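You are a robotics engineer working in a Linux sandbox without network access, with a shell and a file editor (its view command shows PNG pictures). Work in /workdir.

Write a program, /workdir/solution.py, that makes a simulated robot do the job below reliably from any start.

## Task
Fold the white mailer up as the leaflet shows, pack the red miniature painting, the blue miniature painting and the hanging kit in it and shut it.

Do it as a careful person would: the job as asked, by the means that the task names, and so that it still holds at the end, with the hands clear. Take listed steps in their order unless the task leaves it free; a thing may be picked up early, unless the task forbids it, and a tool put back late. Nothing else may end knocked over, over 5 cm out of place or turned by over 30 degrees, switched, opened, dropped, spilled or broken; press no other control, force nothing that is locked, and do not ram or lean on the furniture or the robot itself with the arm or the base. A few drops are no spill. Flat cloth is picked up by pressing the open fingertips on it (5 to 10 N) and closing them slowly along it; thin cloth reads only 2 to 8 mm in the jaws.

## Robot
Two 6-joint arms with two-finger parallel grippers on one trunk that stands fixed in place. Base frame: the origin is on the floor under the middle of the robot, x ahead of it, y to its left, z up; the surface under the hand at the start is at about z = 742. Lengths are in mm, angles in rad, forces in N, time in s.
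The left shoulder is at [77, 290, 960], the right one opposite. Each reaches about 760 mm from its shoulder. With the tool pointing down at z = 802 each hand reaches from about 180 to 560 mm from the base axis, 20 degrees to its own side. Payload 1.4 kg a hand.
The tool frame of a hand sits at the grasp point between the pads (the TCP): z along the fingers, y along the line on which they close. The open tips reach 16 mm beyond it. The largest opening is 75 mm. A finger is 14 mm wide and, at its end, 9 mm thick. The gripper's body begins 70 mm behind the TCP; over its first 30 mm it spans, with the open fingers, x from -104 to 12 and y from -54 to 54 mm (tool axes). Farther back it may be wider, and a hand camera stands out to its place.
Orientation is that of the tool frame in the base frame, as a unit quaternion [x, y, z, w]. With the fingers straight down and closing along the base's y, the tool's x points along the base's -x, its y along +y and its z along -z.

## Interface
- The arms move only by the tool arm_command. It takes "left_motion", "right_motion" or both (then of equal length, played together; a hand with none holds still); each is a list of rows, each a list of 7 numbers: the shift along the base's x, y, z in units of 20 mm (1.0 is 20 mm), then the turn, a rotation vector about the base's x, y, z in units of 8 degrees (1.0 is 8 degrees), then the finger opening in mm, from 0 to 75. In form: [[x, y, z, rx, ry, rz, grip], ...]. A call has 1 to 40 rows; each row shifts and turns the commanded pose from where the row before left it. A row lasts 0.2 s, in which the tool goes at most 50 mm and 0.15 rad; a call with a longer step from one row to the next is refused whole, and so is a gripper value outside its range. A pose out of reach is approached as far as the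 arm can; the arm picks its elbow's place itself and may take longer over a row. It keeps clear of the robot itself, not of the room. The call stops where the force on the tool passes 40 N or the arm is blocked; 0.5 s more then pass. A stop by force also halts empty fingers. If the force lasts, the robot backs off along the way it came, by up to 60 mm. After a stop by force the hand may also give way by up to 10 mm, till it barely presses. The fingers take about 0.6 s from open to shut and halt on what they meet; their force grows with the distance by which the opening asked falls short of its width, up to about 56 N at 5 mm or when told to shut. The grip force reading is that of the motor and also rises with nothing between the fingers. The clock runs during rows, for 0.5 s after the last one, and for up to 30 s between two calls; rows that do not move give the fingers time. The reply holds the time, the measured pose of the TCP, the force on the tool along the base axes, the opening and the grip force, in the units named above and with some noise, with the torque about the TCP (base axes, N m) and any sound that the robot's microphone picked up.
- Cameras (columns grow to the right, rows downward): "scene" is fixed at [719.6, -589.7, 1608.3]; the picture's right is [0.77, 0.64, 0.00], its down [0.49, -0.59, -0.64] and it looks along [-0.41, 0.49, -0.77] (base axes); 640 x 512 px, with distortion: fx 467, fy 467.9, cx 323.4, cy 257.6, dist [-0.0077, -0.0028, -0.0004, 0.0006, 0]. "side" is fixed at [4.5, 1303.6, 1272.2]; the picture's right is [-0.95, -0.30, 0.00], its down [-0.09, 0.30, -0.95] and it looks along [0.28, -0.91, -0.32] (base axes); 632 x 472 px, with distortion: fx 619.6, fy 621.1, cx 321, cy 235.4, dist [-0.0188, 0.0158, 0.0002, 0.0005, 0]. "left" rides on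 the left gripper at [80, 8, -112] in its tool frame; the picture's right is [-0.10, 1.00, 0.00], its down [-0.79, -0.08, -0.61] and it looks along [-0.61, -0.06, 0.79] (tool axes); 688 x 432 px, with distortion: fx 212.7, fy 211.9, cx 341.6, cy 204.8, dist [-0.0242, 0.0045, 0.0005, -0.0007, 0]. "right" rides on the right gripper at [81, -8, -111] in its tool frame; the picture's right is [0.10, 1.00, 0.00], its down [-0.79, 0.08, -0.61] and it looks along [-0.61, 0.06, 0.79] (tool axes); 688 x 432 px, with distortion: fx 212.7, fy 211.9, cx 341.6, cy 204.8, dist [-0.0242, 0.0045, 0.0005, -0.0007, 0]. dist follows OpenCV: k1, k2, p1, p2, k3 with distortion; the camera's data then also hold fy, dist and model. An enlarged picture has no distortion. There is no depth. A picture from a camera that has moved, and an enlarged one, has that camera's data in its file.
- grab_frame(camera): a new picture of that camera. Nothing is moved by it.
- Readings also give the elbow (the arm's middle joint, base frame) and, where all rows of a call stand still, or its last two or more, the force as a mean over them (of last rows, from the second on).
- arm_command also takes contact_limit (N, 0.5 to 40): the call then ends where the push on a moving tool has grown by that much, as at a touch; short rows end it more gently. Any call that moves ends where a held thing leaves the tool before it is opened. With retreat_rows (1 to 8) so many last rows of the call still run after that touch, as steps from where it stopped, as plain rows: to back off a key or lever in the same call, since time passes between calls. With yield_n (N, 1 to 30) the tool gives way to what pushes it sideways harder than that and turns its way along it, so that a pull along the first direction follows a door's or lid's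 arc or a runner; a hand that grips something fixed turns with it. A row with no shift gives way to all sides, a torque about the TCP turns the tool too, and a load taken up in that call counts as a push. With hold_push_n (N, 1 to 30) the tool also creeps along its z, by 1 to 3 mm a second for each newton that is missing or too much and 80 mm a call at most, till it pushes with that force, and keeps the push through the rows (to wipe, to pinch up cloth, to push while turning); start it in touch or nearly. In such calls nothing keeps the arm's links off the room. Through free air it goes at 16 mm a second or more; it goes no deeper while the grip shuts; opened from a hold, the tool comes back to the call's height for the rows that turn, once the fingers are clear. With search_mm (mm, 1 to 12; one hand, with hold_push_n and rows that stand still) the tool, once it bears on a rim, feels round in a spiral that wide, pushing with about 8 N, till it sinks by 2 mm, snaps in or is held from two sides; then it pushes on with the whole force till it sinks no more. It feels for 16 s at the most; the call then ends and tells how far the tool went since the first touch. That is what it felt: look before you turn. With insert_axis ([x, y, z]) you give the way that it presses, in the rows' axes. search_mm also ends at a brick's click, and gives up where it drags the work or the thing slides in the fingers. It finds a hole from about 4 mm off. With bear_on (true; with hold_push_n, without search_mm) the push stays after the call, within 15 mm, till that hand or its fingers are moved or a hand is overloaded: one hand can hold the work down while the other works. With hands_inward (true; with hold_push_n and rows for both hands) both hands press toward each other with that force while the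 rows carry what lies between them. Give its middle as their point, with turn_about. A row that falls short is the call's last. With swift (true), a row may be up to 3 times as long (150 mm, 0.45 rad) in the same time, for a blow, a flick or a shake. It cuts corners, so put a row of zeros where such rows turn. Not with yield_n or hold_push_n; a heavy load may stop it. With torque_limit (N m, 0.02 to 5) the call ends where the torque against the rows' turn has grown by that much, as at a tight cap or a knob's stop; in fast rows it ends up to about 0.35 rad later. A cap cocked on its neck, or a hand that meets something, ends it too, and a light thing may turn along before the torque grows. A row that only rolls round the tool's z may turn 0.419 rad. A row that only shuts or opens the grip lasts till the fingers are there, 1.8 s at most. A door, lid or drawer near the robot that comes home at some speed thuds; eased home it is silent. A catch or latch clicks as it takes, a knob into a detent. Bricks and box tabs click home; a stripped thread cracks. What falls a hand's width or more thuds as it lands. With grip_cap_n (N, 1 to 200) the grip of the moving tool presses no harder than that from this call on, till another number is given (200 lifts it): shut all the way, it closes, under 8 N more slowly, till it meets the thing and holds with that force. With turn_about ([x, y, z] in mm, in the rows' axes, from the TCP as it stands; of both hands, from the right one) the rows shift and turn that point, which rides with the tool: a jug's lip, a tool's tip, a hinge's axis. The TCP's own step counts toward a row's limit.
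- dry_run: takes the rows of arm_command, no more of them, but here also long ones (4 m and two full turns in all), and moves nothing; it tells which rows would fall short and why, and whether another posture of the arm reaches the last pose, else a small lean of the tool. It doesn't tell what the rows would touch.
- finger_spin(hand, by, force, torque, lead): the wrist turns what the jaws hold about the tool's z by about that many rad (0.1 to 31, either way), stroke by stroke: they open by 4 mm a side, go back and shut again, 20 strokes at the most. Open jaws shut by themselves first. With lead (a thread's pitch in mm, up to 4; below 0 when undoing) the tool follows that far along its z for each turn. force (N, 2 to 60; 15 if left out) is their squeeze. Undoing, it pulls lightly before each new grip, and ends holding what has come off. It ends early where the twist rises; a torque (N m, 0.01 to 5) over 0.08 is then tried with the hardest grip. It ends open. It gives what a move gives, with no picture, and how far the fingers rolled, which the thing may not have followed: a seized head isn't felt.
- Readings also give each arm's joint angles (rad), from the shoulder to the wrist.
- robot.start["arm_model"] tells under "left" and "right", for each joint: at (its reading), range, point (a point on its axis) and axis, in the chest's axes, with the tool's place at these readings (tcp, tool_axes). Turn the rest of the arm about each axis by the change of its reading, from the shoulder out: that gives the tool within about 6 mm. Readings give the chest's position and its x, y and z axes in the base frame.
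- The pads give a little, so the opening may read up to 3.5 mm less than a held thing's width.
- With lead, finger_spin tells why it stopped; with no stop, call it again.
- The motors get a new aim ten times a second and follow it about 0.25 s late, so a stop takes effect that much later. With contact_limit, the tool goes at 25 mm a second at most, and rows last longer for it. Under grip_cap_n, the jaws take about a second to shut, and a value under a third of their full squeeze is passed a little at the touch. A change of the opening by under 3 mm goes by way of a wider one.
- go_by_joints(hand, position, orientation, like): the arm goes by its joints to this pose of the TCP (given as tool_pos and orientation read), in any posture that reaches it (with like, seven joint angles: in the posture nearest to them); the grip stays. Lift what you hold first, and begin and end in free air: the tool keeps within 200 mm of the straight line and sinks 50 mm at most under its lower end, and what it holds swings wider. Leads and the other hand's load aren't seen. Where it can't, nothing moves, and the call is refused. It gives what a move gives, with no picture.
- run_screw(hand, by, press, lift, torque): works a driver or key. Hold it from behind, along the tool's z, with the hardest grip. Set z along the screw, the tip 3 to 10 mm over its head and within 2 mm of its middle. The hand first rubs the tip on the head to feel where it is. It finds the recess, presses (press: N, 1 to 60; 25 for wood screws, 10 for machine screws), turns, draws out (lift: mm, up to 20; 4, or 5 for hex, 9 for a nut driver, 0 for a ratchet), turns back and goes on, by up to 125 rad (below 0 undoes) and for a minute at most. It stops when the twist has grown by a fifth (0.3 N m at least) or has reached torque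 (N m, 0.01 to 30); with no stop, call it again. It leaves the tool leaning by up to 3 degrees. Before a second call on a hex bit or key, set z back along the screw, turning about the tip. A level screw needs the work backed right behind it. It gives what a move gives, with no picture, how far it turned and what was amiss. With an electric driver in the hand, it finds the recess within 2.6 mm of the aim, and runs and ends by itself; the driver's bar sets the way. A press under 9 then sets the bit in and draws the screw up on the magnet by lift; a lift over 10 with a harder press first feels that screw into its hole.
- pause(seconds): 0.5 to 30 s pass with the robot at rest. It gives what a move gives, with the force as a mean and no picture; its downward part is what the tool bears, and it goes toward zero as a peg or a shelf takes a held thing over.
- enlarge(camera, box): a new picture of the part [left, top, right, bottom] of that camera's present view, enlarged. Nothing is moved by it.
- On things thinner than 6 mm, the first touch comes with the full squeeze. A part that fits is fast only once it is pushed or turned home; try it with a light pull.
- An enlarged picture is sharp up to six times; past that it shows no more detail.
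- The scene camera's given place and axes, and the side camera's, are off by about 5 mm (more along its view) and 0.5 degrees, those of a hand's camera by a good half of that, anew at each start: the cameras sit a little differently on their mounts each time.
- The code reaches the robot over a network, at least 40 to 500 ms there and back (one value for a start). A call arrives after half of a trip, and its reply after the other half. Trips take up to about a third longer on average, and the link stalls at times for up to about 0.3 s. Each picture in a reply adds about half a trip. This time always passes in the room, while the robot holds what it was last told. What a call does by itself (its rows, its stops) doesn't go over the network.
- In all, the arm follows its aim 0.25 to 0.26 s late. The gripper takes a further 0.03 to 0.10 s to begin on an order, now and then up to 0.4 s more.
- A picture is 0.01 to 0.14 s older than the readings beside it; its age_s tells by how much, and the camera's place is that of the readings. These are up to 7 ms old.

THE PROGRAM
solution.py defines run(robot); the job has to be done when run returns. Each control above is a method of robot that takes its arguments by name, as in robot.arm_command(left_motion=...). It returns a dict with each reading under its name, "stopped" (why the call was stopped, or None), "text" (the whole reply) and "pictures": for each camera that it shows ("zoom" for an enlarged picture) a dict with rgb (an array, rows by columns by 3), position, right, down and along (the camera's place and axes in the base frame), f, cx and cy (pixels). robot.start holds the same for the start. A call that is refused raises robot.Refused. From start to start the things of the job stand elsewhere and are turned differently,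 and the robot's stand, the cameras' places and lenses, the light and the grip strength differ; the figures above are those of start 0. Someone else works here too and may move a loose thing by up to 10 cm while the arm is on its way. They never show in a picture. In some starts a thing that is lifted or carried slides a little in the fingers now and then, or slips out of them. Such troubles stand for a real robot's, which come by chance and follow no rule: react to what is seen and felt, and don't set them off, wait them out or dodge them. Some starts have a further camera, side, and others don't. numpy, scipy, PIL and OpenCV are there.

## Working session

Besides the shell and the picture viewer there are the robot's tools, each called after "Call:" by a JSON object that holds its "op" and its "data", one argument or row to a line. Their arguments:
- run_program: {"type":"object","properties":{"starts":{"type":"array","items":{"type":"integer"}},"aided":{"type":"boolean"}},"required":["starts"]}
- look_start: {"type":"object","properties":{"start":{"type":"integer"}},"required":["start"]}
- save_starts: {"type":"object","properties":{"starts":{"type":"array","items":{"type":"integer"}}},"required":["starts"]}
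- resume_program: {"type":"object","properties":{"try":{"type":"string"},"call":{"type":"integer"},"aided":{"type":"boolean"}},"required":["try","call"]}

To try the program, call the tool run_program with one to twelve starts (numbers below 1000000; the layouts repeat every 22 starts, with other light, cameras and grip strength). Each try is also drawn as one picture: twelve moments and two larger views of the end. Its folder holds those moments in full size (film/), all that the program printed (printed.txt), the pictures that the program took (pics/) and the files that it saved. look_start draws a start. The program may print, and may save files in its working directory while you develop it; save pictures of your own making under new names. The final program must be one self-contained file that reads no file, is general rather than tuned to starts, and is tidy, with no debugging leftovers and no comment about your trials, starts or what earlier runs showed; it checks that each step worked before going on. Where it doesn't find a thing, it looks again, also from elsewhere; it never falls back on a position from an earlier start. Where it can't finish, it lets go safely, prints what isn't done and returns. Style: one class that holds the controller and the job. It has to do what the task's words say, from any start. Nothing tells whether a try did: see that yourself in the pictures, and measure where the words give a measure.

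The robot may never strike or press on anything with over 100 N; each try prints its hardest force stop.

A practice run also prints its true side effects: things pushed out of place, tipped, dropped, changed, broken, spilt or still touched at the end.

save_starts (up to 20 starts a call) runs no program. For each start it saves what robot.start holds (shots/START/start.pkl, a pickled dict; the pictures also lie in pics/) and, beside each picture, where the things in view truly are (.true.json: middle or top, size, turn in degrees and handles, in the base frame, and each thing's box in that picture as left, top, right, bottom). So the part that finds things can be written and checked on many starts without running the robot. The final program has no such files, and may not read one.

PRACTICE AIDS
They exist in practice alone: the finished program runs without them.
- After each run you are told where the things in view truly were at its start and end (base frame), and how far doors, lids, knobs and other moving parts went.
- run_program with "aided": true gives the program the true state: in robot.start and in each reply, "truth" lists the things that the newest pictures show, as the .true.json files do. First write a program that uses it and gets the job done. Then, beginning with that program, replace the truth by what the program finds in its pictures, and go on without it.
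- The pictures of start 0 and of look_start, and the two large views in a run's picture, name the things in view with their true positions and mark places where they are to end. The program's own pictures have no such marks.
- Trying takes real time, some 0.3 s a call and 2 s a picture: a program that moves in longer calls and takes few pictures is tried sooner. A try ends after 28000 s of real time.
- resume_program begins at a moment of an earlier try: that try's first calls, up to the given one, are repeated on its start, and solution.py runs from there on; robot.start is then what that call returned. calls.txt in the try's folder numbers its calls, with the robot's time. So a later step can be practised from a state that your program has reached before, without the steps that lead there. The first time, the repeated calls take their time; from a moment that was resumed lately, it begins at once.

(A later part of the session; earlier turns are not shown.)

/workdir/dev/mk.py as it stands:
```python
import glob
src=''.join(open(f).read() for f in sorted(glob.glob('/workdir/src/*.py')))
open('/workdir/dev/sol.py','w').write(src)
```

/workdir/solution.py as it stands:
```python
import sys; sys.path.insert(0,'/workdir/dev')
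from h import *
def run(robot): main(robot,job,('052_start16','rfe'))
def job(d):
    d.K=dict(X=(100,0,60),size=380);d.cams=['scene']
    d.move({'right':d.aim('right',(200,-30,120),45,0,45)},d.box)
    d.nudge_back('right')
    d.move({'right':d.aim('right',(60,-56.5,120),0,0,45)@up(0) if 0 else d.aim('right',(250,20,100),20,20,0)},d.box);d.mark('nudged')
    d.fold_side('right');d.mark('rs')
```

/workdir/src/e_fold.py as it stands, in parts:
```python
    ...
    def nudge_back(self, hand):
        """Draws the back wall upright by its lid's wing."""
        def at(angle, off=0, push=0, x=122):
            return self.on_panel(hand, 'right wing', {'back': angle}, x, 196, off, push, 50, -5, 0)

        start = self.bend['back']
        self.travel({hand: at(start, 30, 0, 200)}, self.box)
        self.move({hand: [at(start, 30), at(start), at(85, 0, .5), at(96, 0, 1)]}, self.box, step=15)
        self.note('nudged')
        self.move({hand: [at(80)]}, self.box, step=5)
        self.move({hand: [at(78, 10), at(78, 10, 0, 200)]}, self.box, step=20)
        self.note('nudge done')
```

```bash
cd /workdir; ./w r 0,1,7,8,9,10,11,12,13,14,16,17 4 420
```

```text
/workdir/runs/055_start16
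resumed rfe 233 [np.float64(0.2), np.float64(1.1)]
[486] nudged r:[120.8 46.3 142.5] e[ 2. 2.3 -1.2] F[-0.9 -3.6 -0.1] w0.0
 #0 nudged rfe=96 rbe=96 lfe=-6 F=87 B=92 rw=3 L=1 lbe=-14 | dM [ 0. -1. -0.] tilt4
Traceback (most recent call last):
 File "/workdir/dev/h.py", line 76, in main
 try: job(d)
 ~~~^^^
 File "solution.py", line 7, in job
 d.nudge_back('right')
 ~~~~~~~~~~~~^^^^^^^^^
 File "/workdir/dev/sol.py", line 950, in nudge_back
 self.move({hand: [at(78, 10), at(78, 10, 0, 200)]}, self.box, step=20)
 ~~~~~~~~~^^^^^^^^^^^^^^^^^^^^^^^^^^^^^^^^^^^^^^^^^^^^^^^^^^^^^^^^^^^^^
 File "/workdir/dev/sol.py", line 331, in move
 raise RuntimeError(f'a place is out of reach of the {hand} hand')
RuntimeError: a place is out of reach of the right hand
```

View /tmp/v.png

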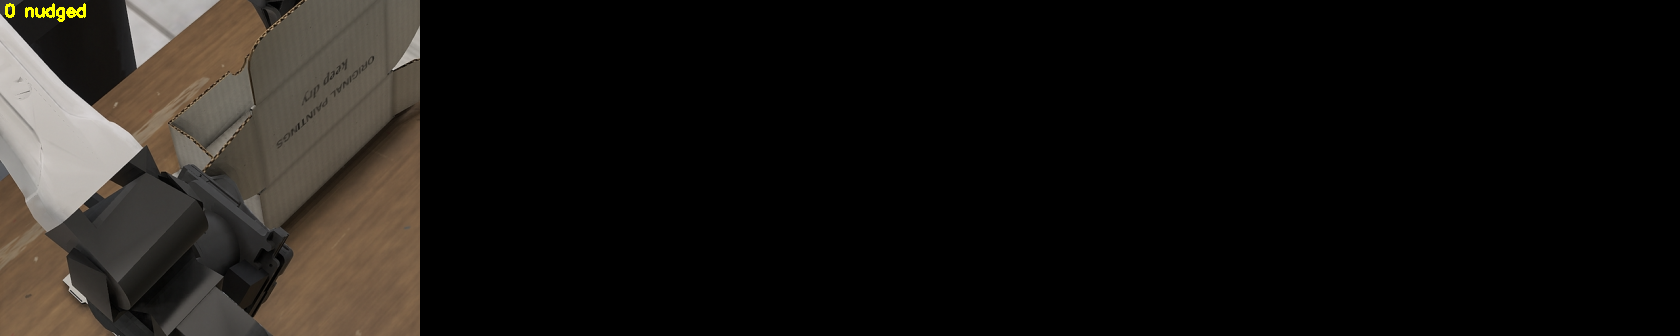

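```bash
cd /workdir; sed -i "s/x, 196, off, push, 50, -5, 0)/x, 196, off, push, 50, 8, 0)/; s/at(78, 10), at(78, 10, 0, 200)/at(80, 5), at(80, 5, 0, 190)/; s/self.travel({hand: at(start, 30, 0, 200)}/self.travel({hand: at(start, 25, 0, 185)}/; s/\[at(start, 30), at(start), at(85, 0, .5), at(96, 0, 1)\]/[at(start, 25), at(start), at(85, 0, .5), at(93, 0, .7)]/" src/e_fold.py; cd dev; python3 mk.py; python3 dry.py
```

```text
dry ok, seconds 51
```

Call:
{"op": "resume_program", "data": {
  "try": "052_start16",
  "call": 233,
  "aided": true
}}

```text
start 16: the program ran to its end; ended at 536 s after 44 calls; force stops 0; side effects: art mailer front is still touched; picture: runs/056_start16/film.png
truly, at the start (base frame, mm): white mailer middle [402.0, -49.0, 743.0], turned -135.0 degrees; red miniature painting middle [449.0, 318.0, 750.0], turned -33.0 degrees; white mailer inside top [405.0, -52.0, 745.0], turned -135.0 degrees; blue miniature painting middle [315.0, 251.0, 750.0], turned 2.0 degrees; hanging kit middle [384.0, -348.0, 750.0], turned 81.0 degrees; white mailer right outer wall middle [310.0, -140.0, 743.0], turned to -0.0 degrees (shut 90.0, open 0.0); white mailer right wall top middle [281.0, -168.0, 743.0], turned to 0.0 degrees (shut 90.0, open 0.0); white mailer right front ear middle [256.0, -64.0, 743.0], turned to -0.0 degrees (shut 90.0, open 0.0); white mailer right inner wall middle [253.0, -195.0, 743.0], turned to 0.0 degrees (shut 90.0, open 0.0); white mailer right back ear middle [384.0, -195.0, 743.0], turned to 0.0 degrees (shut 90.0, open 0.0); white mailer left front ear middle [420.0, 97.0, 743.0], turned to -0.0 degrees (shut 90.0, open 0.0); white mailer front wall middle [337.0, 17.0, 743.0], turned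 to 0.0 degrees (shut 90.0, open 0.0); white mailer back wall middle [468.0, -115.0, 743.0], turned to -0.0 degrees (shut 90.0, open 0.0); white mailer left wall top middle [523.0, 70.0, 743.0], turned to 0.0 degrees (shut 90.0, open 0.0); white mailer right lid wing middle [453.0, -256.0, 743.0], turned to 0.0 degrees (shut 90.0, open 0.0); white mailer left outer wall middle [495.0, 42.0, 743.0], turned to -0.0 degrees (shut 90.0, open 0.0)
truly, at the end (base frame, mm): white mailer middle [408.0, -24.0, 744.0], turned -91.0 degrees; red miniature painting middle [360.0, 397.0, 750.0], turned -20.0 degrees; white mailer inside top [412.0, -24.0, 745.0], turned -91.0 degrees; blue miniature painting middle [478.0, 397.0, 750.0], turned -20.0 degrees; hanging kit middle [351.0, -540.0, 750.0], turned 19.0 degrees; white mailer right inner wall middle [407.0, -132.0, 823.0], turned to 78.1 degrees (shut 90.0, open 0.0); white mailer left front ear middle [346.0, 92.0, 778.0], turned to -5.9 degrees (shut 90.0, open 0.0); white mailer front wall middle [347.0, -23.0, 779.0], turned to 83.0 degrees (shut 90.0, open 0.0); white mailer right lid wing middle [466.0, -134.0, 871.0], turned to 1.4 degrees (shut 90.0, open 0.0); white mailer right wall top middle [406.0, -164.0, 804.0], turned to 23.8 degrees (shut 90.0, open 0.0); white mailer right front ear middle [371.0, -114.0, 781.0], turned to 87.3 degrees (shut 90.0, open 0.0); white mailer right back ear middle [439.0, -114.0, 780.0], turned to 89.6 degrees (shut 90.0, open 0.0); white mailer right outer wall middle [406.0, -140.0, 772.0], turned to 51.3 degrees (shut 90.0, open 0.0); white mailer left outer wall middle [410.0, 106.0, 744.0], turned to 0.0 degrees (shut 90.0, open 0.0); white mailer lid middle [468.0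, -25.0, 871.0], turned to 1.2 degrees (shut 90.0, open 0.0); white mailer left wall top middle [411.0, 146.0, 744.0], turned to 0.5 degrees (shut 90.0, open 0.0)
truly, parts that move: white mailer right outer wall turns from 90 (shut) to 0 (open) degrees: -0 at the start, -0 to 90.5 on the way, 51.3 at the end; white mailer right wall top turns from 90 (shut) to 0 (open) degrees: 0 at the start, 0 to 50.6 on the way, 23.8 at the end; white mailer right front ear turns from 90 (shut) to 0 (open) degrees: -0 at the start, -0 to 95.7 on the way, 87.3 at the end; white mailer right inner wall turns from 90 (shut) to 0 (open) degrees: 0 at the start, 0 to 134.5 on the way, 78.1 at the end; white mailer right back ear turns from 90 (shut) to 0 (open) degrees: 0 at the start, 0 to 95.8 on the way, 89.6 at the end; white mailer left front ear turns from 90 (shut) to 0 (open) degrees: -0 at the start, -5.9 to -0 on the way, -5.9 at the end; white mailer front wall turns from 90 (shut) to 0 (open) degrees: 0 at the start, 0 to 83.7 on the way, 83 at the end; white mailer back wall turns from 90 (shut) to 0 (open) degrees: -0 at the start, -0 to 92.4 on the way, 88.1 at the end
```

```bash
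cd /workdir; ./w r 0,1,7,8,9,10,11,12,13,14,16,17 4 420
```

```text
/workdir/runs/056_start16
resumed rfe 233 [np.float64(0.2), np.float64(1.1)]
[484] nudged r:[122.5 54.4 142.4] e[ 2.1 2.2 -1.3] F[ 1.2 4.7 -0.2] w0.0
 #0 nudged rfe=96 rbe=96 lfe=-6 F=84 B=92 rw=4 L=1 lbe=-14 | dM [ 0. -1. -0.] tilt1
[489] nudge done r:[192.4 91.3 136.6] e[-1.2 -0.2 0.8] F[-0.5 -1.8 0. ] w0.0
 #1 nudge done rfe=96 lfe=-6 F=83 B=89 rw=2 L=1 lbe=-14 | dM [ 0. -1. -0.] 
== nudged call 241 t=491.8
[504] flicked r:[169.6 2.3 69.4] e[ 6.9 0.4 -1.3] F[ 0.1 1.4 -1.6] w0.0
 #2 flicked ro=4 rt=16 rfe=96 ri=81 rbe=96 lfe=-6 F=83 rw=1 lbe=-14 | dM [-2. -0. 1.] 
[507] under r:[233.6 -5.5 16.8] e[-1.1 -0.5 0.5] F[-1.7 -4.6 2. ] w0.0
 #3 under rt=5 ri=40 lfe=-6 F=83 B=89 L=1 lbe=-14 | dM [-2. -0. -0.] 
[509] side (5, 48) r:[187.3 -2.8 21.6] e[3.8 4.1 2.7] F[ 2.5 -0.1 3.2] w0.0
 #4 side (5, 48) rt=9 rfe=96 ri=64 rbe=96 lfe=-6 F=83 B=89 lbe=-14 | dM [-2. -0. -0.] 
[512] side (22, 48) r:[177.6 -3.2 46.7] e[ 5.4 1.5 -2.7] F[ 1.7 0.4 -5.1] w0.0
 #5 side (22, 48) ro=16 rt=10 rfe=96 ri=63 rbe=96 lfe=-6 F=83 rw=1 lbe=-14 | dM [-2. -1. -0.] 
[514] side (45, 48) r:[152.1 -3.9 74.6] e[ 6.7 0.3 -4.4] F[ 4.1 -2.4 -1.2] w0.0
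 #6 side (45, 48) ro=39 rt=11 rfe=96 ri=64 rbe=96 lfe=-6 F=83 rw=1 lbe=-14 | dM [-1. -1. -0.] 
[516] side (70, 50) r:[124. -4.4 89.3] e[4.7 3.4 1.7] F[ 5.8 -5.9 -0.6] w20.3
 #7 side (70, 50) ro=66 rt=12 rfe=96 ri=64 rbe=96 lfe=-6 F=83 rw=1 lbe=-14 | dM [-1. -1. -0.] 
[518] side (90, 55) r:[97.1 -4.7 90.4] e[2. 5.5 4. ] F[ 4. -2.2 0.6] w44.7
 #8 side (90, 55) ro=90 rt=11 rfe=96 ri=61 rbe=96 lfe=-6 F=83 rw=1 L=1 | dM [-1. -1. -0.] 
[520] side (91, 75) r:[92.7 -6.2 82.8] e[ 1.8 12.1 9.5] F[ 5.3 -3.9 3.2] w44.7
 #9 side (91, 75) ro=90 rt=15 rfe=96 ri=76 rbe=96 lfe=-6 F=83 B=89 rw=1 L=1 | dM [-1. -1. -0.] 
[521] side (91, 95) r:[85.4 -9.8 71.3] e[-4.4 12.6 9.9] F[ 2.4 -2.5 2.3] w49.5
 #10 side (91, 95) ro=90 rt=16 rfe=96 ri=97 rbe=96 lfe=-6 F=83 B=89 rw=1 L=1 | dM [-1. -1. -0.] 
[523] side (90, 120) r:[ 87.2 -15. 53.5] e[-14.9 13.5 12.2] F[ 0.8 -0.5 0.8] w49.8
 #11 side (90, 120) ro=88 rt=14 rfe=89 ri=123 rbe=92 lfe=-6 F=83 B=88 rw=1 L=1 | dM [-1. -1. -0.] 
[525] side (88, 145) r:[ 92.7 -15.8 41.4] e[-23.6 12.6 12.8] F[-4.8 1.6 2.4] w44.4
 #12 side (88, 145) ro=90 rt=18 rfe=90 ri=134 rbe=92 lfe=-6 F=83 B=88 rw=1 | dM [-1. -1. -0.] 
[527] shut 30 r:[81.3 -7.7 38.6] e[-8. -2.7 2.7] F[ 0.3 -1.7 1.2] w30.4
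 #13 shut 30 ro=90 rt=16 rfe=90 ri=134 rbe=92 lfe=-6 F=83 B=88 rw=1 L=1 | dM [-1. -1. -0.] 
[529] shut 20 r:[84. -7.6 38.4] e[-5.5 -2.6 2.4] F[ 0.7 -2.8 2.6] w22.9
 #14 shut 20 ro=90 rt=29 rfe=90 ri=132 rbe=91 lfe=-6 F=83 B=88 rw=1 | dM [-1. -1. -0.] 
[531] shut 12 r:[87.1 -7.1 38.1] e[-2.6 -2.2 2.1] F[-0.4 -1.5 4.5] w16.8
 #15 shut 12 ro=90 rt=41 rfe=90 ri=128 rbe=90 lfe=-6 F=83 B=88 rw=1 | dM [-1. -1. -0.] 
[533] shut 0 r:[89.5 -7. 38.3] e[-0.2 -2.1 2.3] F[-2.6 2.6 0.4] w11.9
 #16 shut 0 ro=90 rt=51 rfe=90 ri=124 rbe=90 lfe=-6 F=83 B=88 rw=1 | dM [-1. -1. -0.] 
[536] side done r:[ 86.6 -5.6 110.6] e[-3.1 -1.3 -3.5] F[-1.2 2.8 -1. ] w50.2
 #17 side done ro=51 rt=24 rfe=87 ri=78 rbe=90 lfe=-6 F=83 rw=1 L=1 | dM [-1. -1. -0.] 
== rs call 277 t=535.6
```

View /tmp/v.png

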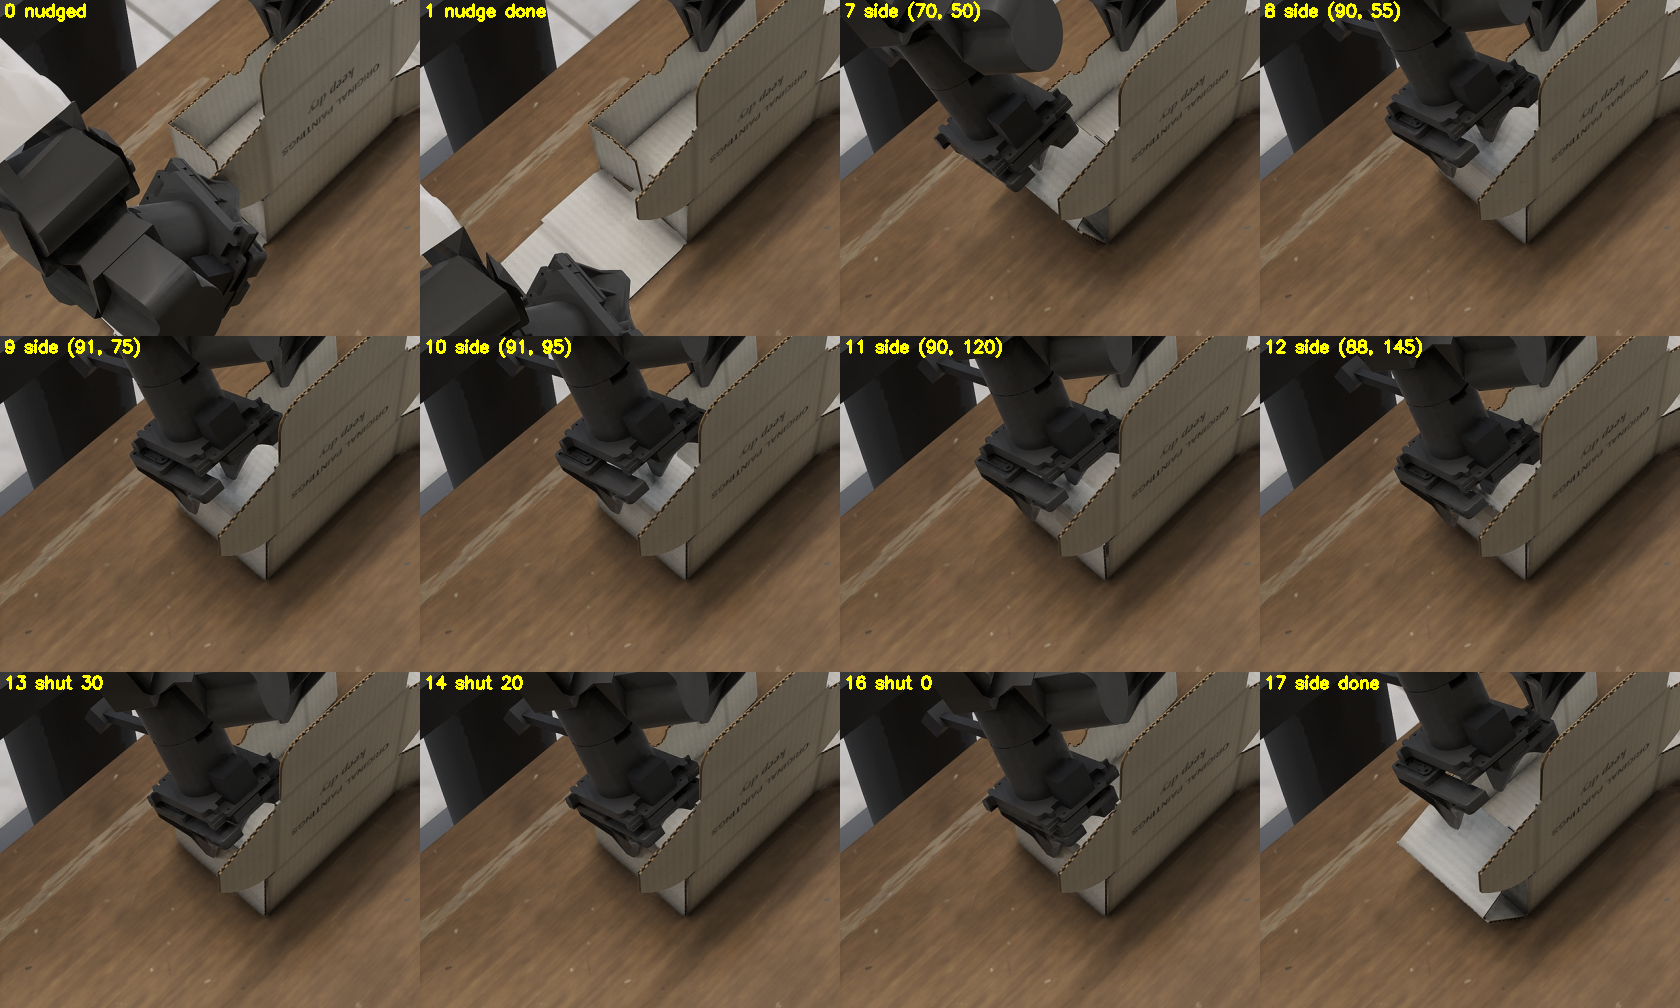

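```bash
cd /workdir; ls; ls src dev; wc -l src/*.py dev/*.py; cat solution.py
```

```text
dev
pics
runs
shots
solution.py
src
start0
summ.py
v
w
dev:
__pycache__
cal33.pkl
cal37.pkl
card.py
col.py
dp.py
dry.pkl
dry.py
geo.py
h.py
lib.py
mk.py
outl.py
pl.py
rect.py
rig.py
sol.py
t1.py
t10.py
t11.py
t12.py
t13.py
t14.py
t15.py
t16.py
t17.py
t18.py
t19.py
t2.py
t20.py
t21.py
t22.py
t23.py
t24.py
t25.py
t3.py
t4.py
t5.py
t6.py
t7.py
t8.py
t9.py
view.py

src:
a_head.py
b_ctl.py
c_eye.py
d_cal.py
e_fold.py
e_goods.py
   126 src/a_head.py
   259 src/b_ctl.py
   198 src/c_eye.py
    34 src/d_cal.py
   334 src/e_fold.py
    74 src/e_goods.py
    65 dev/card.py
    46 dev/col.py
    22 dev/dp.py
    46 dev/dry.py
    43 dev/geo.py
    79 dev/h.py
    93 dev/lib.py
     3 dev/mk.py
    13 dev/outl.py
    41 dev/pl.py
    18 dev/rect.py
    94 dev/rig.py
  1025 dev/sol.py
     8 dev/t1.py
    14 dev/t10.py
     9 dev/t11.py
    20 dev/t12.py
    33 dev/t13.py
    11 dev/t14.py
    16 dev/t15.py
    27 dev/t16.py
    17 dev/t17.py
    12 dev/t18.py
    13 dev/t19.py
    13 dev/t2.py
    20 dev/t20.py
    15 dev/t21.py
     4 dev/t22.py
    14 dev/t23.py
    16 dev/t24.py
    16 dev/t25.py
    27 dev/t3.py
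    14 dev/t4.py
    17 dev/t5.py
    28 dev/t6.py
    19 dev/t7.py
    14 dev/t8.py
    17 dev/t9.py
    22 dev/view.py
  3049 total
import sys; sys.path.insert(0,'/workdir/dev')
from h import *
def run(robot): main(robot,job,('052_start16','rfe'))
def job(d):
    d.K=dict(X=(100,0,60),size=380);d.cams=['scene']
    d.move({'right':d.aim('right',(200,-30,120),45,0,45)},d.box)
    d.nudge_back('right')
    d.move({'right':d.aim('right',(60,-56.5,120),0,0,45)@up(0) if 0 else d.aim('right',(250,20,100),20,20,0)},d.box);d.mark('nudged')
    d.fold_side('right');d.mark('rs')
```

```bash
cd /workdir; cat src/a_head.py src/b_ctl.py
```

```text
"""Folds the white mailer, packs the two paintings and the hanging kit into it and shuts it.

Room frame: x to the robot's right, y ahead of it, z up from the table (mm, degrees).
Mailer frame: origin under the middle of its floor, x to its right wall, y to its back wall.
"""
import itertools
import re
from collections import namedtuple

import cv2
import numpy as np
from scipy.ndimage import map_coordinates
from scipy.signal import fftconvolve
from scipy.spatial.distance import cdist
from scipy.spatial.transform import Rotation


def rot(vector):
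    return cv2.Rodrigues(np.array(vector, float))[0]


def unrot(matrix):
    return Rotation.from_matrix(matrix[:3, :3]).as_rotvec()


def spin(axis, degrees):
    return rot(np.eye(3)['xyz'.index(axis)] * np.radians(degrees))


def pose(turn, place):
    matrix = np.eye(4)
    matrix[:3, :3], matrix[:3, 3] = turn, place
    return matrix


def flat(x, y, heading=0.0):
    """A pose on the table."""
    return pose(spin('z', heading), (x, y, 0))


def up(height):
    return pose(np.eye(3), (0, 0, height))


def unflat(matrix):
    return np.array([matrix[0, 3], matrix[1, 3], np.degrees(np.arctan2(matrix[1, 0], matrix[0, 0]))])


def carry(matrix, points):
    return np.asarray(points, float) @ matrix[:3, :3].T + matrix[:3, 3]


def polar(radius, degrees):
    return radius * np.array([np.cos(np.radians(degrees)), np.sin(np.radians(degrees))])


def wrap(degrees, period=360):
    return (degrees + period / 2) % period - period / 2


def refine(misses, guess, rounds, soft):
    """Least squares that heeds misses beyond `soft` less and less. Gives the fit, its misses and its weight matrix."""
    guess = np.array(guess, float)
    for _ in range(rounds):
        now = misses(guess)
        heed = 1 / np.sqrt(1 + (now / soft) ** 2)
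        slopes = np.array([(misses(guess + 0.01 * unit) - now) * 100 * heed for unit in np.eye(len(guess))])
        weight = slopes @ slopes.T + 1e-6 * np.eye(len(guess))
        guess -= np.linalg.solve(weight, slopes @ (now * heed))
    return guess, misses(guess), weight


def mirrored(half):
    return half + [(-x, y) for x, y in half[::-1] if x]


inv = np.linalg.inv
norm = np.linalg.norm

HANDS = ('left', 'right')
SIGN = {'left': -1, 'right': 1}
OTHER = {'left': 'right', 'right': 'left'}
ROOM = pose(spin('z', -90), (0, 0, 742))  # the room frame in the robot's base frame
JOINTS = [0, 1, 3, 4, 5, 6]
SPRINGS = np.array([80, 80, 80, 10, 10, 10])  # stiffness of the joints, N m per rad
FRICTION = np.radians([.15, .35, .22, .25, .23, .2])  # the lag that their friction causes
DOWN = np.array([[0., -1, 0], [-1, 0, 0], [0, 0, -1]])  # fingers down, camera toward the robot
TIP = 16.0  # from the TCP to the fingertips
PAD = 8.4  # thickness of a fingertip
CARD = 2.8
WALL = 73.0

# The blank, panel by panel: parent, a point of the crease, its axis, outline when flat.
PANELS = {
    'floor': (None, (0, 0), (1, 0), mirrored([(93.5, -56.5), (93.5, 56.5)])),
    'front': ('floor', (0, -56.5), (-1, 0), mirrored(
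        [(0, -118.6), (5.4, -120), (9.6, -124), (11.1, -129.6), (90.3, -129.6), (90.3, -56.5)])),
    'back': ('floor', (0, 56.5), (1, 0), mirrored([(90.3, 56.5), (90.3, 130.2)])),
    'lid': ('back', (0, 130), (1, 0), mirrored([(82.6, 130), (82.6, 240.5)])),
    'flap': ('lid', (0, 240.5), (1, 0), mirrored(
        [(77.3, 240.5), (77.3, 286.3), (76, 293), (71.3, 300.7), (64, 305.6), (55, 307.3)]))}
SIDE_PANELS = {
    'front ear': ('front', 90, [(90, -127.5), (117.5, -125.8), (142.2, -111.8), (142.2, -64.2), (138.3, -60.3),
                                (90, -60.3)]),
    'back ear': ('back', 90, [(90, 60.3), (138.3, 60.3), (142.2, 64.2), (142.2, 111.8), (117.5, 125.8), (90, 127.5)]),
    'outer': ('floor', 93.5, [(93.5, -58), (166.5, -58), (166.5, 58), (93.5, 58)]),
    'top': ('outer', 166.5, [(166.5, -53.7), (173, -53.7), (173, 53.7), (166.5, 53.7)]),
    'inner': ('top', 173, [(173, -53.5), (244, -50.7), (244, -41), (247, -38.5), (247, -21), (244, -18.5),
                           (244, 18.5), (247, 21), (247, 38.5), (244, 41), (244, 50.7), (173, 53.5)]),
    'wing': ('lid', 82.6, [(82.6, 132.8), (92.7, 134.3), (105, 139), (113, 144), (121, 150.6), (135, 164.8),
                           (146, 179.6), (145.8, 210.8), (82.6, 233.6)])}
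PANELS.update({
    f'{hand} {name}': (f'{hand} {parent}' if parent in SIDE_PANELS else parent, (SIGN[hand] * crease, 0),
                       (0, -SIGN[hand]), [(SIGN[hand] * x, y) for x, y in outline][::SIGN[hand]])
    for hand in HANDS for name, (parent, crease, outline) in SIDE_PANELS.items()})
LID_PANELS = ['lid', 'flap', 'left wing', 'right wing']

# A stop on a hand's way: pose, opening, the force to push with, and where across the jaws that force acts.
Stop = namedtuple('Stop', 'pose opening push across', defaults=(None, (0, 0, 0), 0.0))

# What is packed, in this order: size, and colour (hue, its spread, least saturation).
GOODS = {'red miniature painting': ((75, 52, 16), (0, 16, 110)),
         'blue miniature painting': ((75, 52, 16), (217, 25, 80)),
         'hanging kit': ((70, 44, 16), (50, 10, 130))}


class Packer:
    """The controller of both arms, their eyes, and the job."""

    def __init__(self, robot):
        self.robot = robot
        self.reading = {key: value for key, value in robot.start.items() if key != 'pictures'}
        self.chain = {hand: self.read_chain(robot.start, hand) for hand in HANDS}
        self.errors = {hand: np.zeros(24) for hand in HANDS}
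        self.command = {hand: self.read_pose(hand) for hand in HANDS}
        self.grip = {hand: min(75.0, self.reading[f'{hand}_width']) for hand in HANDS}
        self.droop = {hand: np.zeros(6) for hand in HANDS}
        self.adrift = set()  # hands whose call ended early, so that their commanded pose is known only roughly
        self.box = None  # the mailer's pose
        self.bend = dict.fromkeys(PANELS, 0.0)  # the angle of each panel's crease
        self.goods = {}

    # ------------------------------------------------------------ kinematics

    @staticmethod
    def read_chain(start, hand):
        model = start['arm_model'][hand]
        chest = inv(ROOM) @ pose(np.eye(3), start['chest position'])
        axes = np.array(model['axis'], float)[JOINTS] @ chest[:3, :3].T
        tool = pose(Rotation.from_matrix(np.array(model['tool_axes']).T).as_matrix(), model['tcp'])
        return {'at': np.array(model['at'])[JOINTS], 'range': np.array(model['range'])[JOINTS],
                'points': carry(chest, np.array(model['point'])[JOINTS]),
                'axes': axes / norm(axes, axis=1)[:, None], 'tool': chest @ tool}

    def forward(self, hand, joints):
        """The tool's pose, the joints' axes and a point on each, as the motors have them."""
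        chain, link, axes, points = self.chain[hand], np.eye(4), [], []
        for axis, point, angle in zip(chain['axes'], chain['points'], joints - chain['at']):
            axes.append(link[:3, :3] @ axis)
            points.append(carry(link, point))
            turn = rot(axis * angle)
            link = link @ pose(turn, point - turn @ point)
        return link @ chain['tool'], np.array(axes), np.array(points)

    def inverse(self, hand, goal, joints=None):
        """Joint angles for a pose, and the miss that is left."""
        limits = self.chain[hand]['range']
        joints = np.array([0.5, 0.5, 1.4, 1.0, 1.55, 0.5]) if joints is None else joints.copy()
        for _ in range(60):
            tool, axes, points = self.forward(hand, joints)
            miss = np.r_[goal[:3, 3] - tool[:3, 3], 200 * unrot(goal[:3, :3] @ tool[:3, :3].T)]
            if norm(miss) < 0.05:
                break
            jacobian = np.vstack([np.cross(axes, tool[:3, 3] - points).T, 200 * axes.T])
            step = np.linalg.solve(jacobian.T @ jacobian + 25 * np.eye(6), jacobian.T @ miss)
            before = joints
            joints = np.clip(joints + step * min(1, 0.4 / np.abs(step).max()), limits[:, 0] + .06, limits[:, 1] - .06)
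            if np.abs(joints - before).max() < 1e-4:
                break
        return joints, norm(miss)

    def true_pose(self, hand, joints, errors=None):
        """The tool's pose with the joints' offsets, their sag and the shoulder's misplacement."""
        errors = self.errors[hand] if errors is None else errors
        tool, axes, points = self.forward(hand, joints)
        order = np.arange(6)[:, None]
        levers = (carry(tool, (-44, 0, -110)) - points + (order < 3) * (points[3] - points)
                  + (order < 2) * 1.3 * (points[2] - points))
        load = (axes * np.cross(levers, (0, 0, -1))).sum(1) / 100
        turn, middle = rot(np.radians(errors[12:15])), np.array([0, 400, 0])
        shoulder = pose(turn, middle - turn @ middle + errors[15:18])
        return shoulder @ self.forward(hand, joints + np.radians(errors[:6] + errors[6:12] * load))[0]

    def read_pose(self, hand):
        turn = Rotation.from_quat(self.reading[f'{hand}_orientation']).as_matrix()
        return inv(ROOM) @ pose(turn, self.reading[f'{hand}_tool_pos'])

    def read_joints(self, hand):
        return self.inverse(hand, self.read_pose(hand), np.array(self.reading[f'{hand}_joint angles'])[JOINTS])[0]

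    def where(self, hand):
        return self.true_pose(hand, self.read_joints(hand))

    def motor_joints(self, hand, goal):
        """The readings at which the tool truly is at the goal, or as near as it gets, and the miss."""
        joints, asked = None, goal
        for _ in range(3):
            joints, miss = self.inverse(hand, asked, joints)
            asked = goal @ inv(self.true_pose(hand, joints)) @ self.forward(hand, joints)[0]
        return joints, miss

    def wind_up(self, hand, joints, push, across=0.0):
        """How far beyond their angles the soft joints must be sent for a fingertip to push with a force."""
        tool, axes, points = self.forward(hand, joints)
        return np.cross(axes, carry(tool, (0, -SIGN[hand] * across, TIP)) - points) @ push / 1000 / SPRINGS

    def order_pose(self, hand, joints):
        limits = self.chain[hand]['range']
        return self.forward(hand, np.clip(joints, limits[:, 0] + .06, limits[:, 1] - .06))[0]

    @staticmethod
    def aim(hand, place, lean=0.0, pitch=0.0, roll=0.0, across=0.0, back=0.0):
        """A tool pose, written for the right hand and mirrored for the left.

        The fingertips point inward by lean and ahead by pitch; roll turns the camera outward. The point that
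        comes to the place lies level with the tips, `across` from the middle of the jaws (outward at roll 0)
        and `back` toward the camera.
        """
        turn = spin('y', lean) @ spin('x', pitch) @ spin('z', roll) @ DOWN
        goal = pose(turn, np.array(place, float) - turn @ (back, -across, TIP))
        return goal if hand == 'right' else np.diag([-1., 1, 1, 1]) @ goal @ np.diag([1., -1, 1, 1])

    @staticmethod
    def finger_points(opening, spacing=9):
        points = []
        for z in np.arange(TIP, -67, -spacing):
            slope = np.interp(-z, (-16, 15, 37, 49), (-6, -35, -59, -98))
            thick = np.interp(-z, (-16, 55), (PAD, 21))
            points += [(x, side * (opening / 2 + depth), z) for side in (-1, 1) for depth in (0, thick)
                       for x in np.linspace(slope, 6, int((6 - slope) / spacing) + 2)]
        return np.array(points)

    def hull(self, hand, goal, opening):
        """The arm at a pose as parts made of balls (middles, radius); None if it is out of reach."""
        joints, miss = self.inverse(hand, goal)
        if miss > 1:
            return None
        _, axes, points = self.forward(hand, joints)

        def block(low, high):
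            return carry(goal, list(itertools.product(*(np.linspace(a, b, int((b - a) / 15) + 2)
                                                        for a, b in zip(low, high)))))

        return {'fingers': (carry(goal, self.finger_points(opening)), 0),
                'body': (block((-101, -51, -97), (9, 51, -73)), 4),
                'camera': (block((76, -17, -134), (100, 17, -110)), 4),
                'bracket': (carry(goal, np.linspace((-20, 0, -150), (80, 0, -135), 8)), 10),
                'motor': (carry(goal, np.linspace((-44, 0, -110), (-44, 0, -200), 7)), 32),
                'wrist': (np.r_[np.linspace(points[4] - 20 * axes[4], points[4], 3),
                                np.linspace(points[3] - 20 * axes[3], points[3] + 20 * axes[3], 4)], 35),
                'forearm': (np.linspace(points[2], points[3], 12), 30)}

    @staticmethod
    def gap(one, other):
        """The distance between two hulls."""
        return min(cdist(a, b).min() - r - s for a, r in one.values() for b, s in other.values())

    @staticmethod
    def trunk_gap(hull):
        low, high = np.array([-400, -110, 98]), np.array([400, 145, 131])
        return min(norm(np.maximum(0, np.maximum(low - points, points - high)), axis=1).min() - radius
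                   for part, (points, radius) in hull.items() if part != 'forearm')

    def margin(self, hand, goal, opening=0):
        """How much room an arm has at a pose: to the trunk, to the table and to its joints' ends."""
        hull = self.hull(hand, goal, opening)
        if hull is None:
            return -99.0
        joints, (low, high) = self.inverse(hand, goal)[0], self.chain[hand]['range'].T
        return min(self.trunk_gap(hull) - 18, 3 * np.degrees(np.minimum(joints - low, high - joints).min() - .06),
                   *(points[:, 2].min() - radius for part, (points, radius) in hull.items() if part != 'fingers'))

    # ------------------------------------------------------------ motion

    def call(self, control, **arguments):
        reply = getattr(self.robot, control)(**arguments)
        self.reading.update({key: value for key, value in reply.items() if key != 'pictures'})
        return reply

    def rows(self, hand, stops, step, turn):
        rows, here, grip = [], self.command[hand], self.grip[hand]
        for goal, opening in stops:
            grip = grip if opening is None else opening
            shift = ROOM[:3, :3] @ (goal[:3, 3] - here[:3, 3])
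            twist = ROOM[:3, :3] @ unrot(goal[:3, :3] @ here[:3, :3].T)
            count = int(max(1, np.ceil(norm(shift) / step), np.ceil(norm(twist) / turn)))
            rows += [[*(shift / count / 20).tolist(), *(np.degrees(twist) / count / 8).tolist(), float(grip)]] * count
            here = goal
        return rows

    def play(self, stops, step=30, turn=0.13, **options):
        """Takes the motors through their stops; False if the call ended early."""
        rows = {hand: self.rows(hand, path, step, turn) for hand, path in stops.items()}
        count = max(map(len, rows.values()))
        rows = {hand: part + [[0.0] * 6 + part[-1][6:]] * (count - len(part)) for hand, part in rows.items()}
        for first in range(0, count, 40):
            motions = {f'{hand}_motion': part[first:first + 40] for hand, part in rows.items()}
            reply = self.call('arm_command', **motions, **options)
            short = re.search(r'\(row (\d+):[^)]*short by', reply['text'])
            for hand, part in rows.items():
                for row in part[first:first + (int(short[1]) if short else 40)]:
                    twist, shift = np.radians(row[3:6]) * 8 @ ROOM[:3, :3], 20 * np.array(row[:3]) @ ROOM[:3, :3]
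                    self.command[hand] = pose(rot(twist) @ self.command[hand][:3, :3], self.command[hand][:3, 3] + shift)
                    self.grip[hand] = row[6]
                if reply['stopped']:
                    self.command[hand] = self.read_pose(hand)
            if short or reply['stopped']:
                self.adrift |= set(stops)
                return False
        return True

    def move(self, paths, frame=np.eye(4), settle=0, slack=30, **options):
        """Moves hands through true poses, given in the frame. A stop is a pose or a Stop."""
        stops, wanted, sent = {}, {}, {}
        for hand, path in paths.items():
            stops[hand], before = [], self.read_joints(hand)
            for stop in path if isinstance(path, list) else [path]:
                stop = Stop(*stop) if isinstance(stop, tuple) else Stop(stop)
                wanted[hand], miss = self.motor_joints(hand, frame @ stop.pose)
                if miss > slack:
                    raise RuntimeError(f'a place is out of reach of the {hand} hand')
                sent[hand] = (wanted[hand] + self.lag(hand, wanted[hand] - before)
                              + self.wind_up(hand, wanted[hand], frame[:3, :3] @ stop.push, stop.across))
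                stops[hand].append((self.order_pose(hand, sent[hand]), stop.opening))
                before = wanted[hand]
        arrived = self.play(stops, **options)
        for _ in range(settle):
            late = [hand for hand in paths
                    if norm((self.forward(hand, wanted[hand])[0] - self.read_pose(hand))[:3, 3]) > 1.2]
            if not late or not arrived:
                break
            for hand in late:
                sent[hand] += wanted[hand] - self.read_joints(hand)
            arrived = self.play({hand: [(self.order_pose(hand, sent[hand]), None)] for hand in late})
        return arrived

    def travel(self, goals, frame=np.eye(4), **options):
        """Takes free hands straight to their goals, each wrist turning the way that its joints allow."""
        paths = {}
        for hand, stop in goals.items():
            expected = self.order_pose(hand, self.read_joints(hand) + self.droop[hand])
            if hand in self.adrift or norm((expected - self.command[hand])[:3, 3]) > 8:
                self.anchor(hand)
            stop = Stop(*stop) if isinstance(stop, tuple) else Stop(stop)
            here, goal = self.where(hand), frame @ stop.pose
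            start, end = self.read_joints(hand), self.motor_joints(hand, goal)[0]
            shares = np.linspace(0, 1, int(np.abs(end - start).max() / 0.8) + 2)[1:]
            paths[hand] = [Stop(pose(self.true_pose(hand, start + share * (end - start))[:3, :3],
                                     here[:3, 3] + share * (goal - here)[:3, 3]), stop.opening) for share in shares]
        return self.move(paths, step=45, turn=0.14, **options)

    def lag(self, hand, travel):
        """By how much the joints, held back by friction and weight, end short of their orders."""
        return self.droop[hand] + FRICTION * np.tanh(travel / 0.004)

    def anchor(self, hand):
        """Orders a free hand to its own place in absolute terms, so that its commanded pose is known exactly."""
        goal = self.order_pose(hand, self.read_joints(hand) + self.droop[hand])
        place = ROOM @ goal
        self.call('go_by_joints', hand=hand, position=place[:3, 3].tolist(),
                  orientation=Rotation.from_matrix(place[:3, :3]).as_quat().tolist(),
                  like=self.reading[f'{hand}_joint angles'])
        self.command[hand] = goal
        self.adrift -= {hand}

    def shift(self, offsets, opening=None, **options):
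        """Moves hands by offsets in the room, from where they were last sent."""
        return self.play({hand: [(pose(np.eye(3), offset) @ self.command[hand], opening)]
                          for hand, offset in offsets.items()}, **options)

    def jaws(self, hand, opening, force=200):
        """Opens or shuts the jaws and tells how wide they then are."""
        self.play({hand: [(self.command[hand], opening)] * 2}, grip_cap_n=force)
        return self.reading[f'{hand}_width']
```

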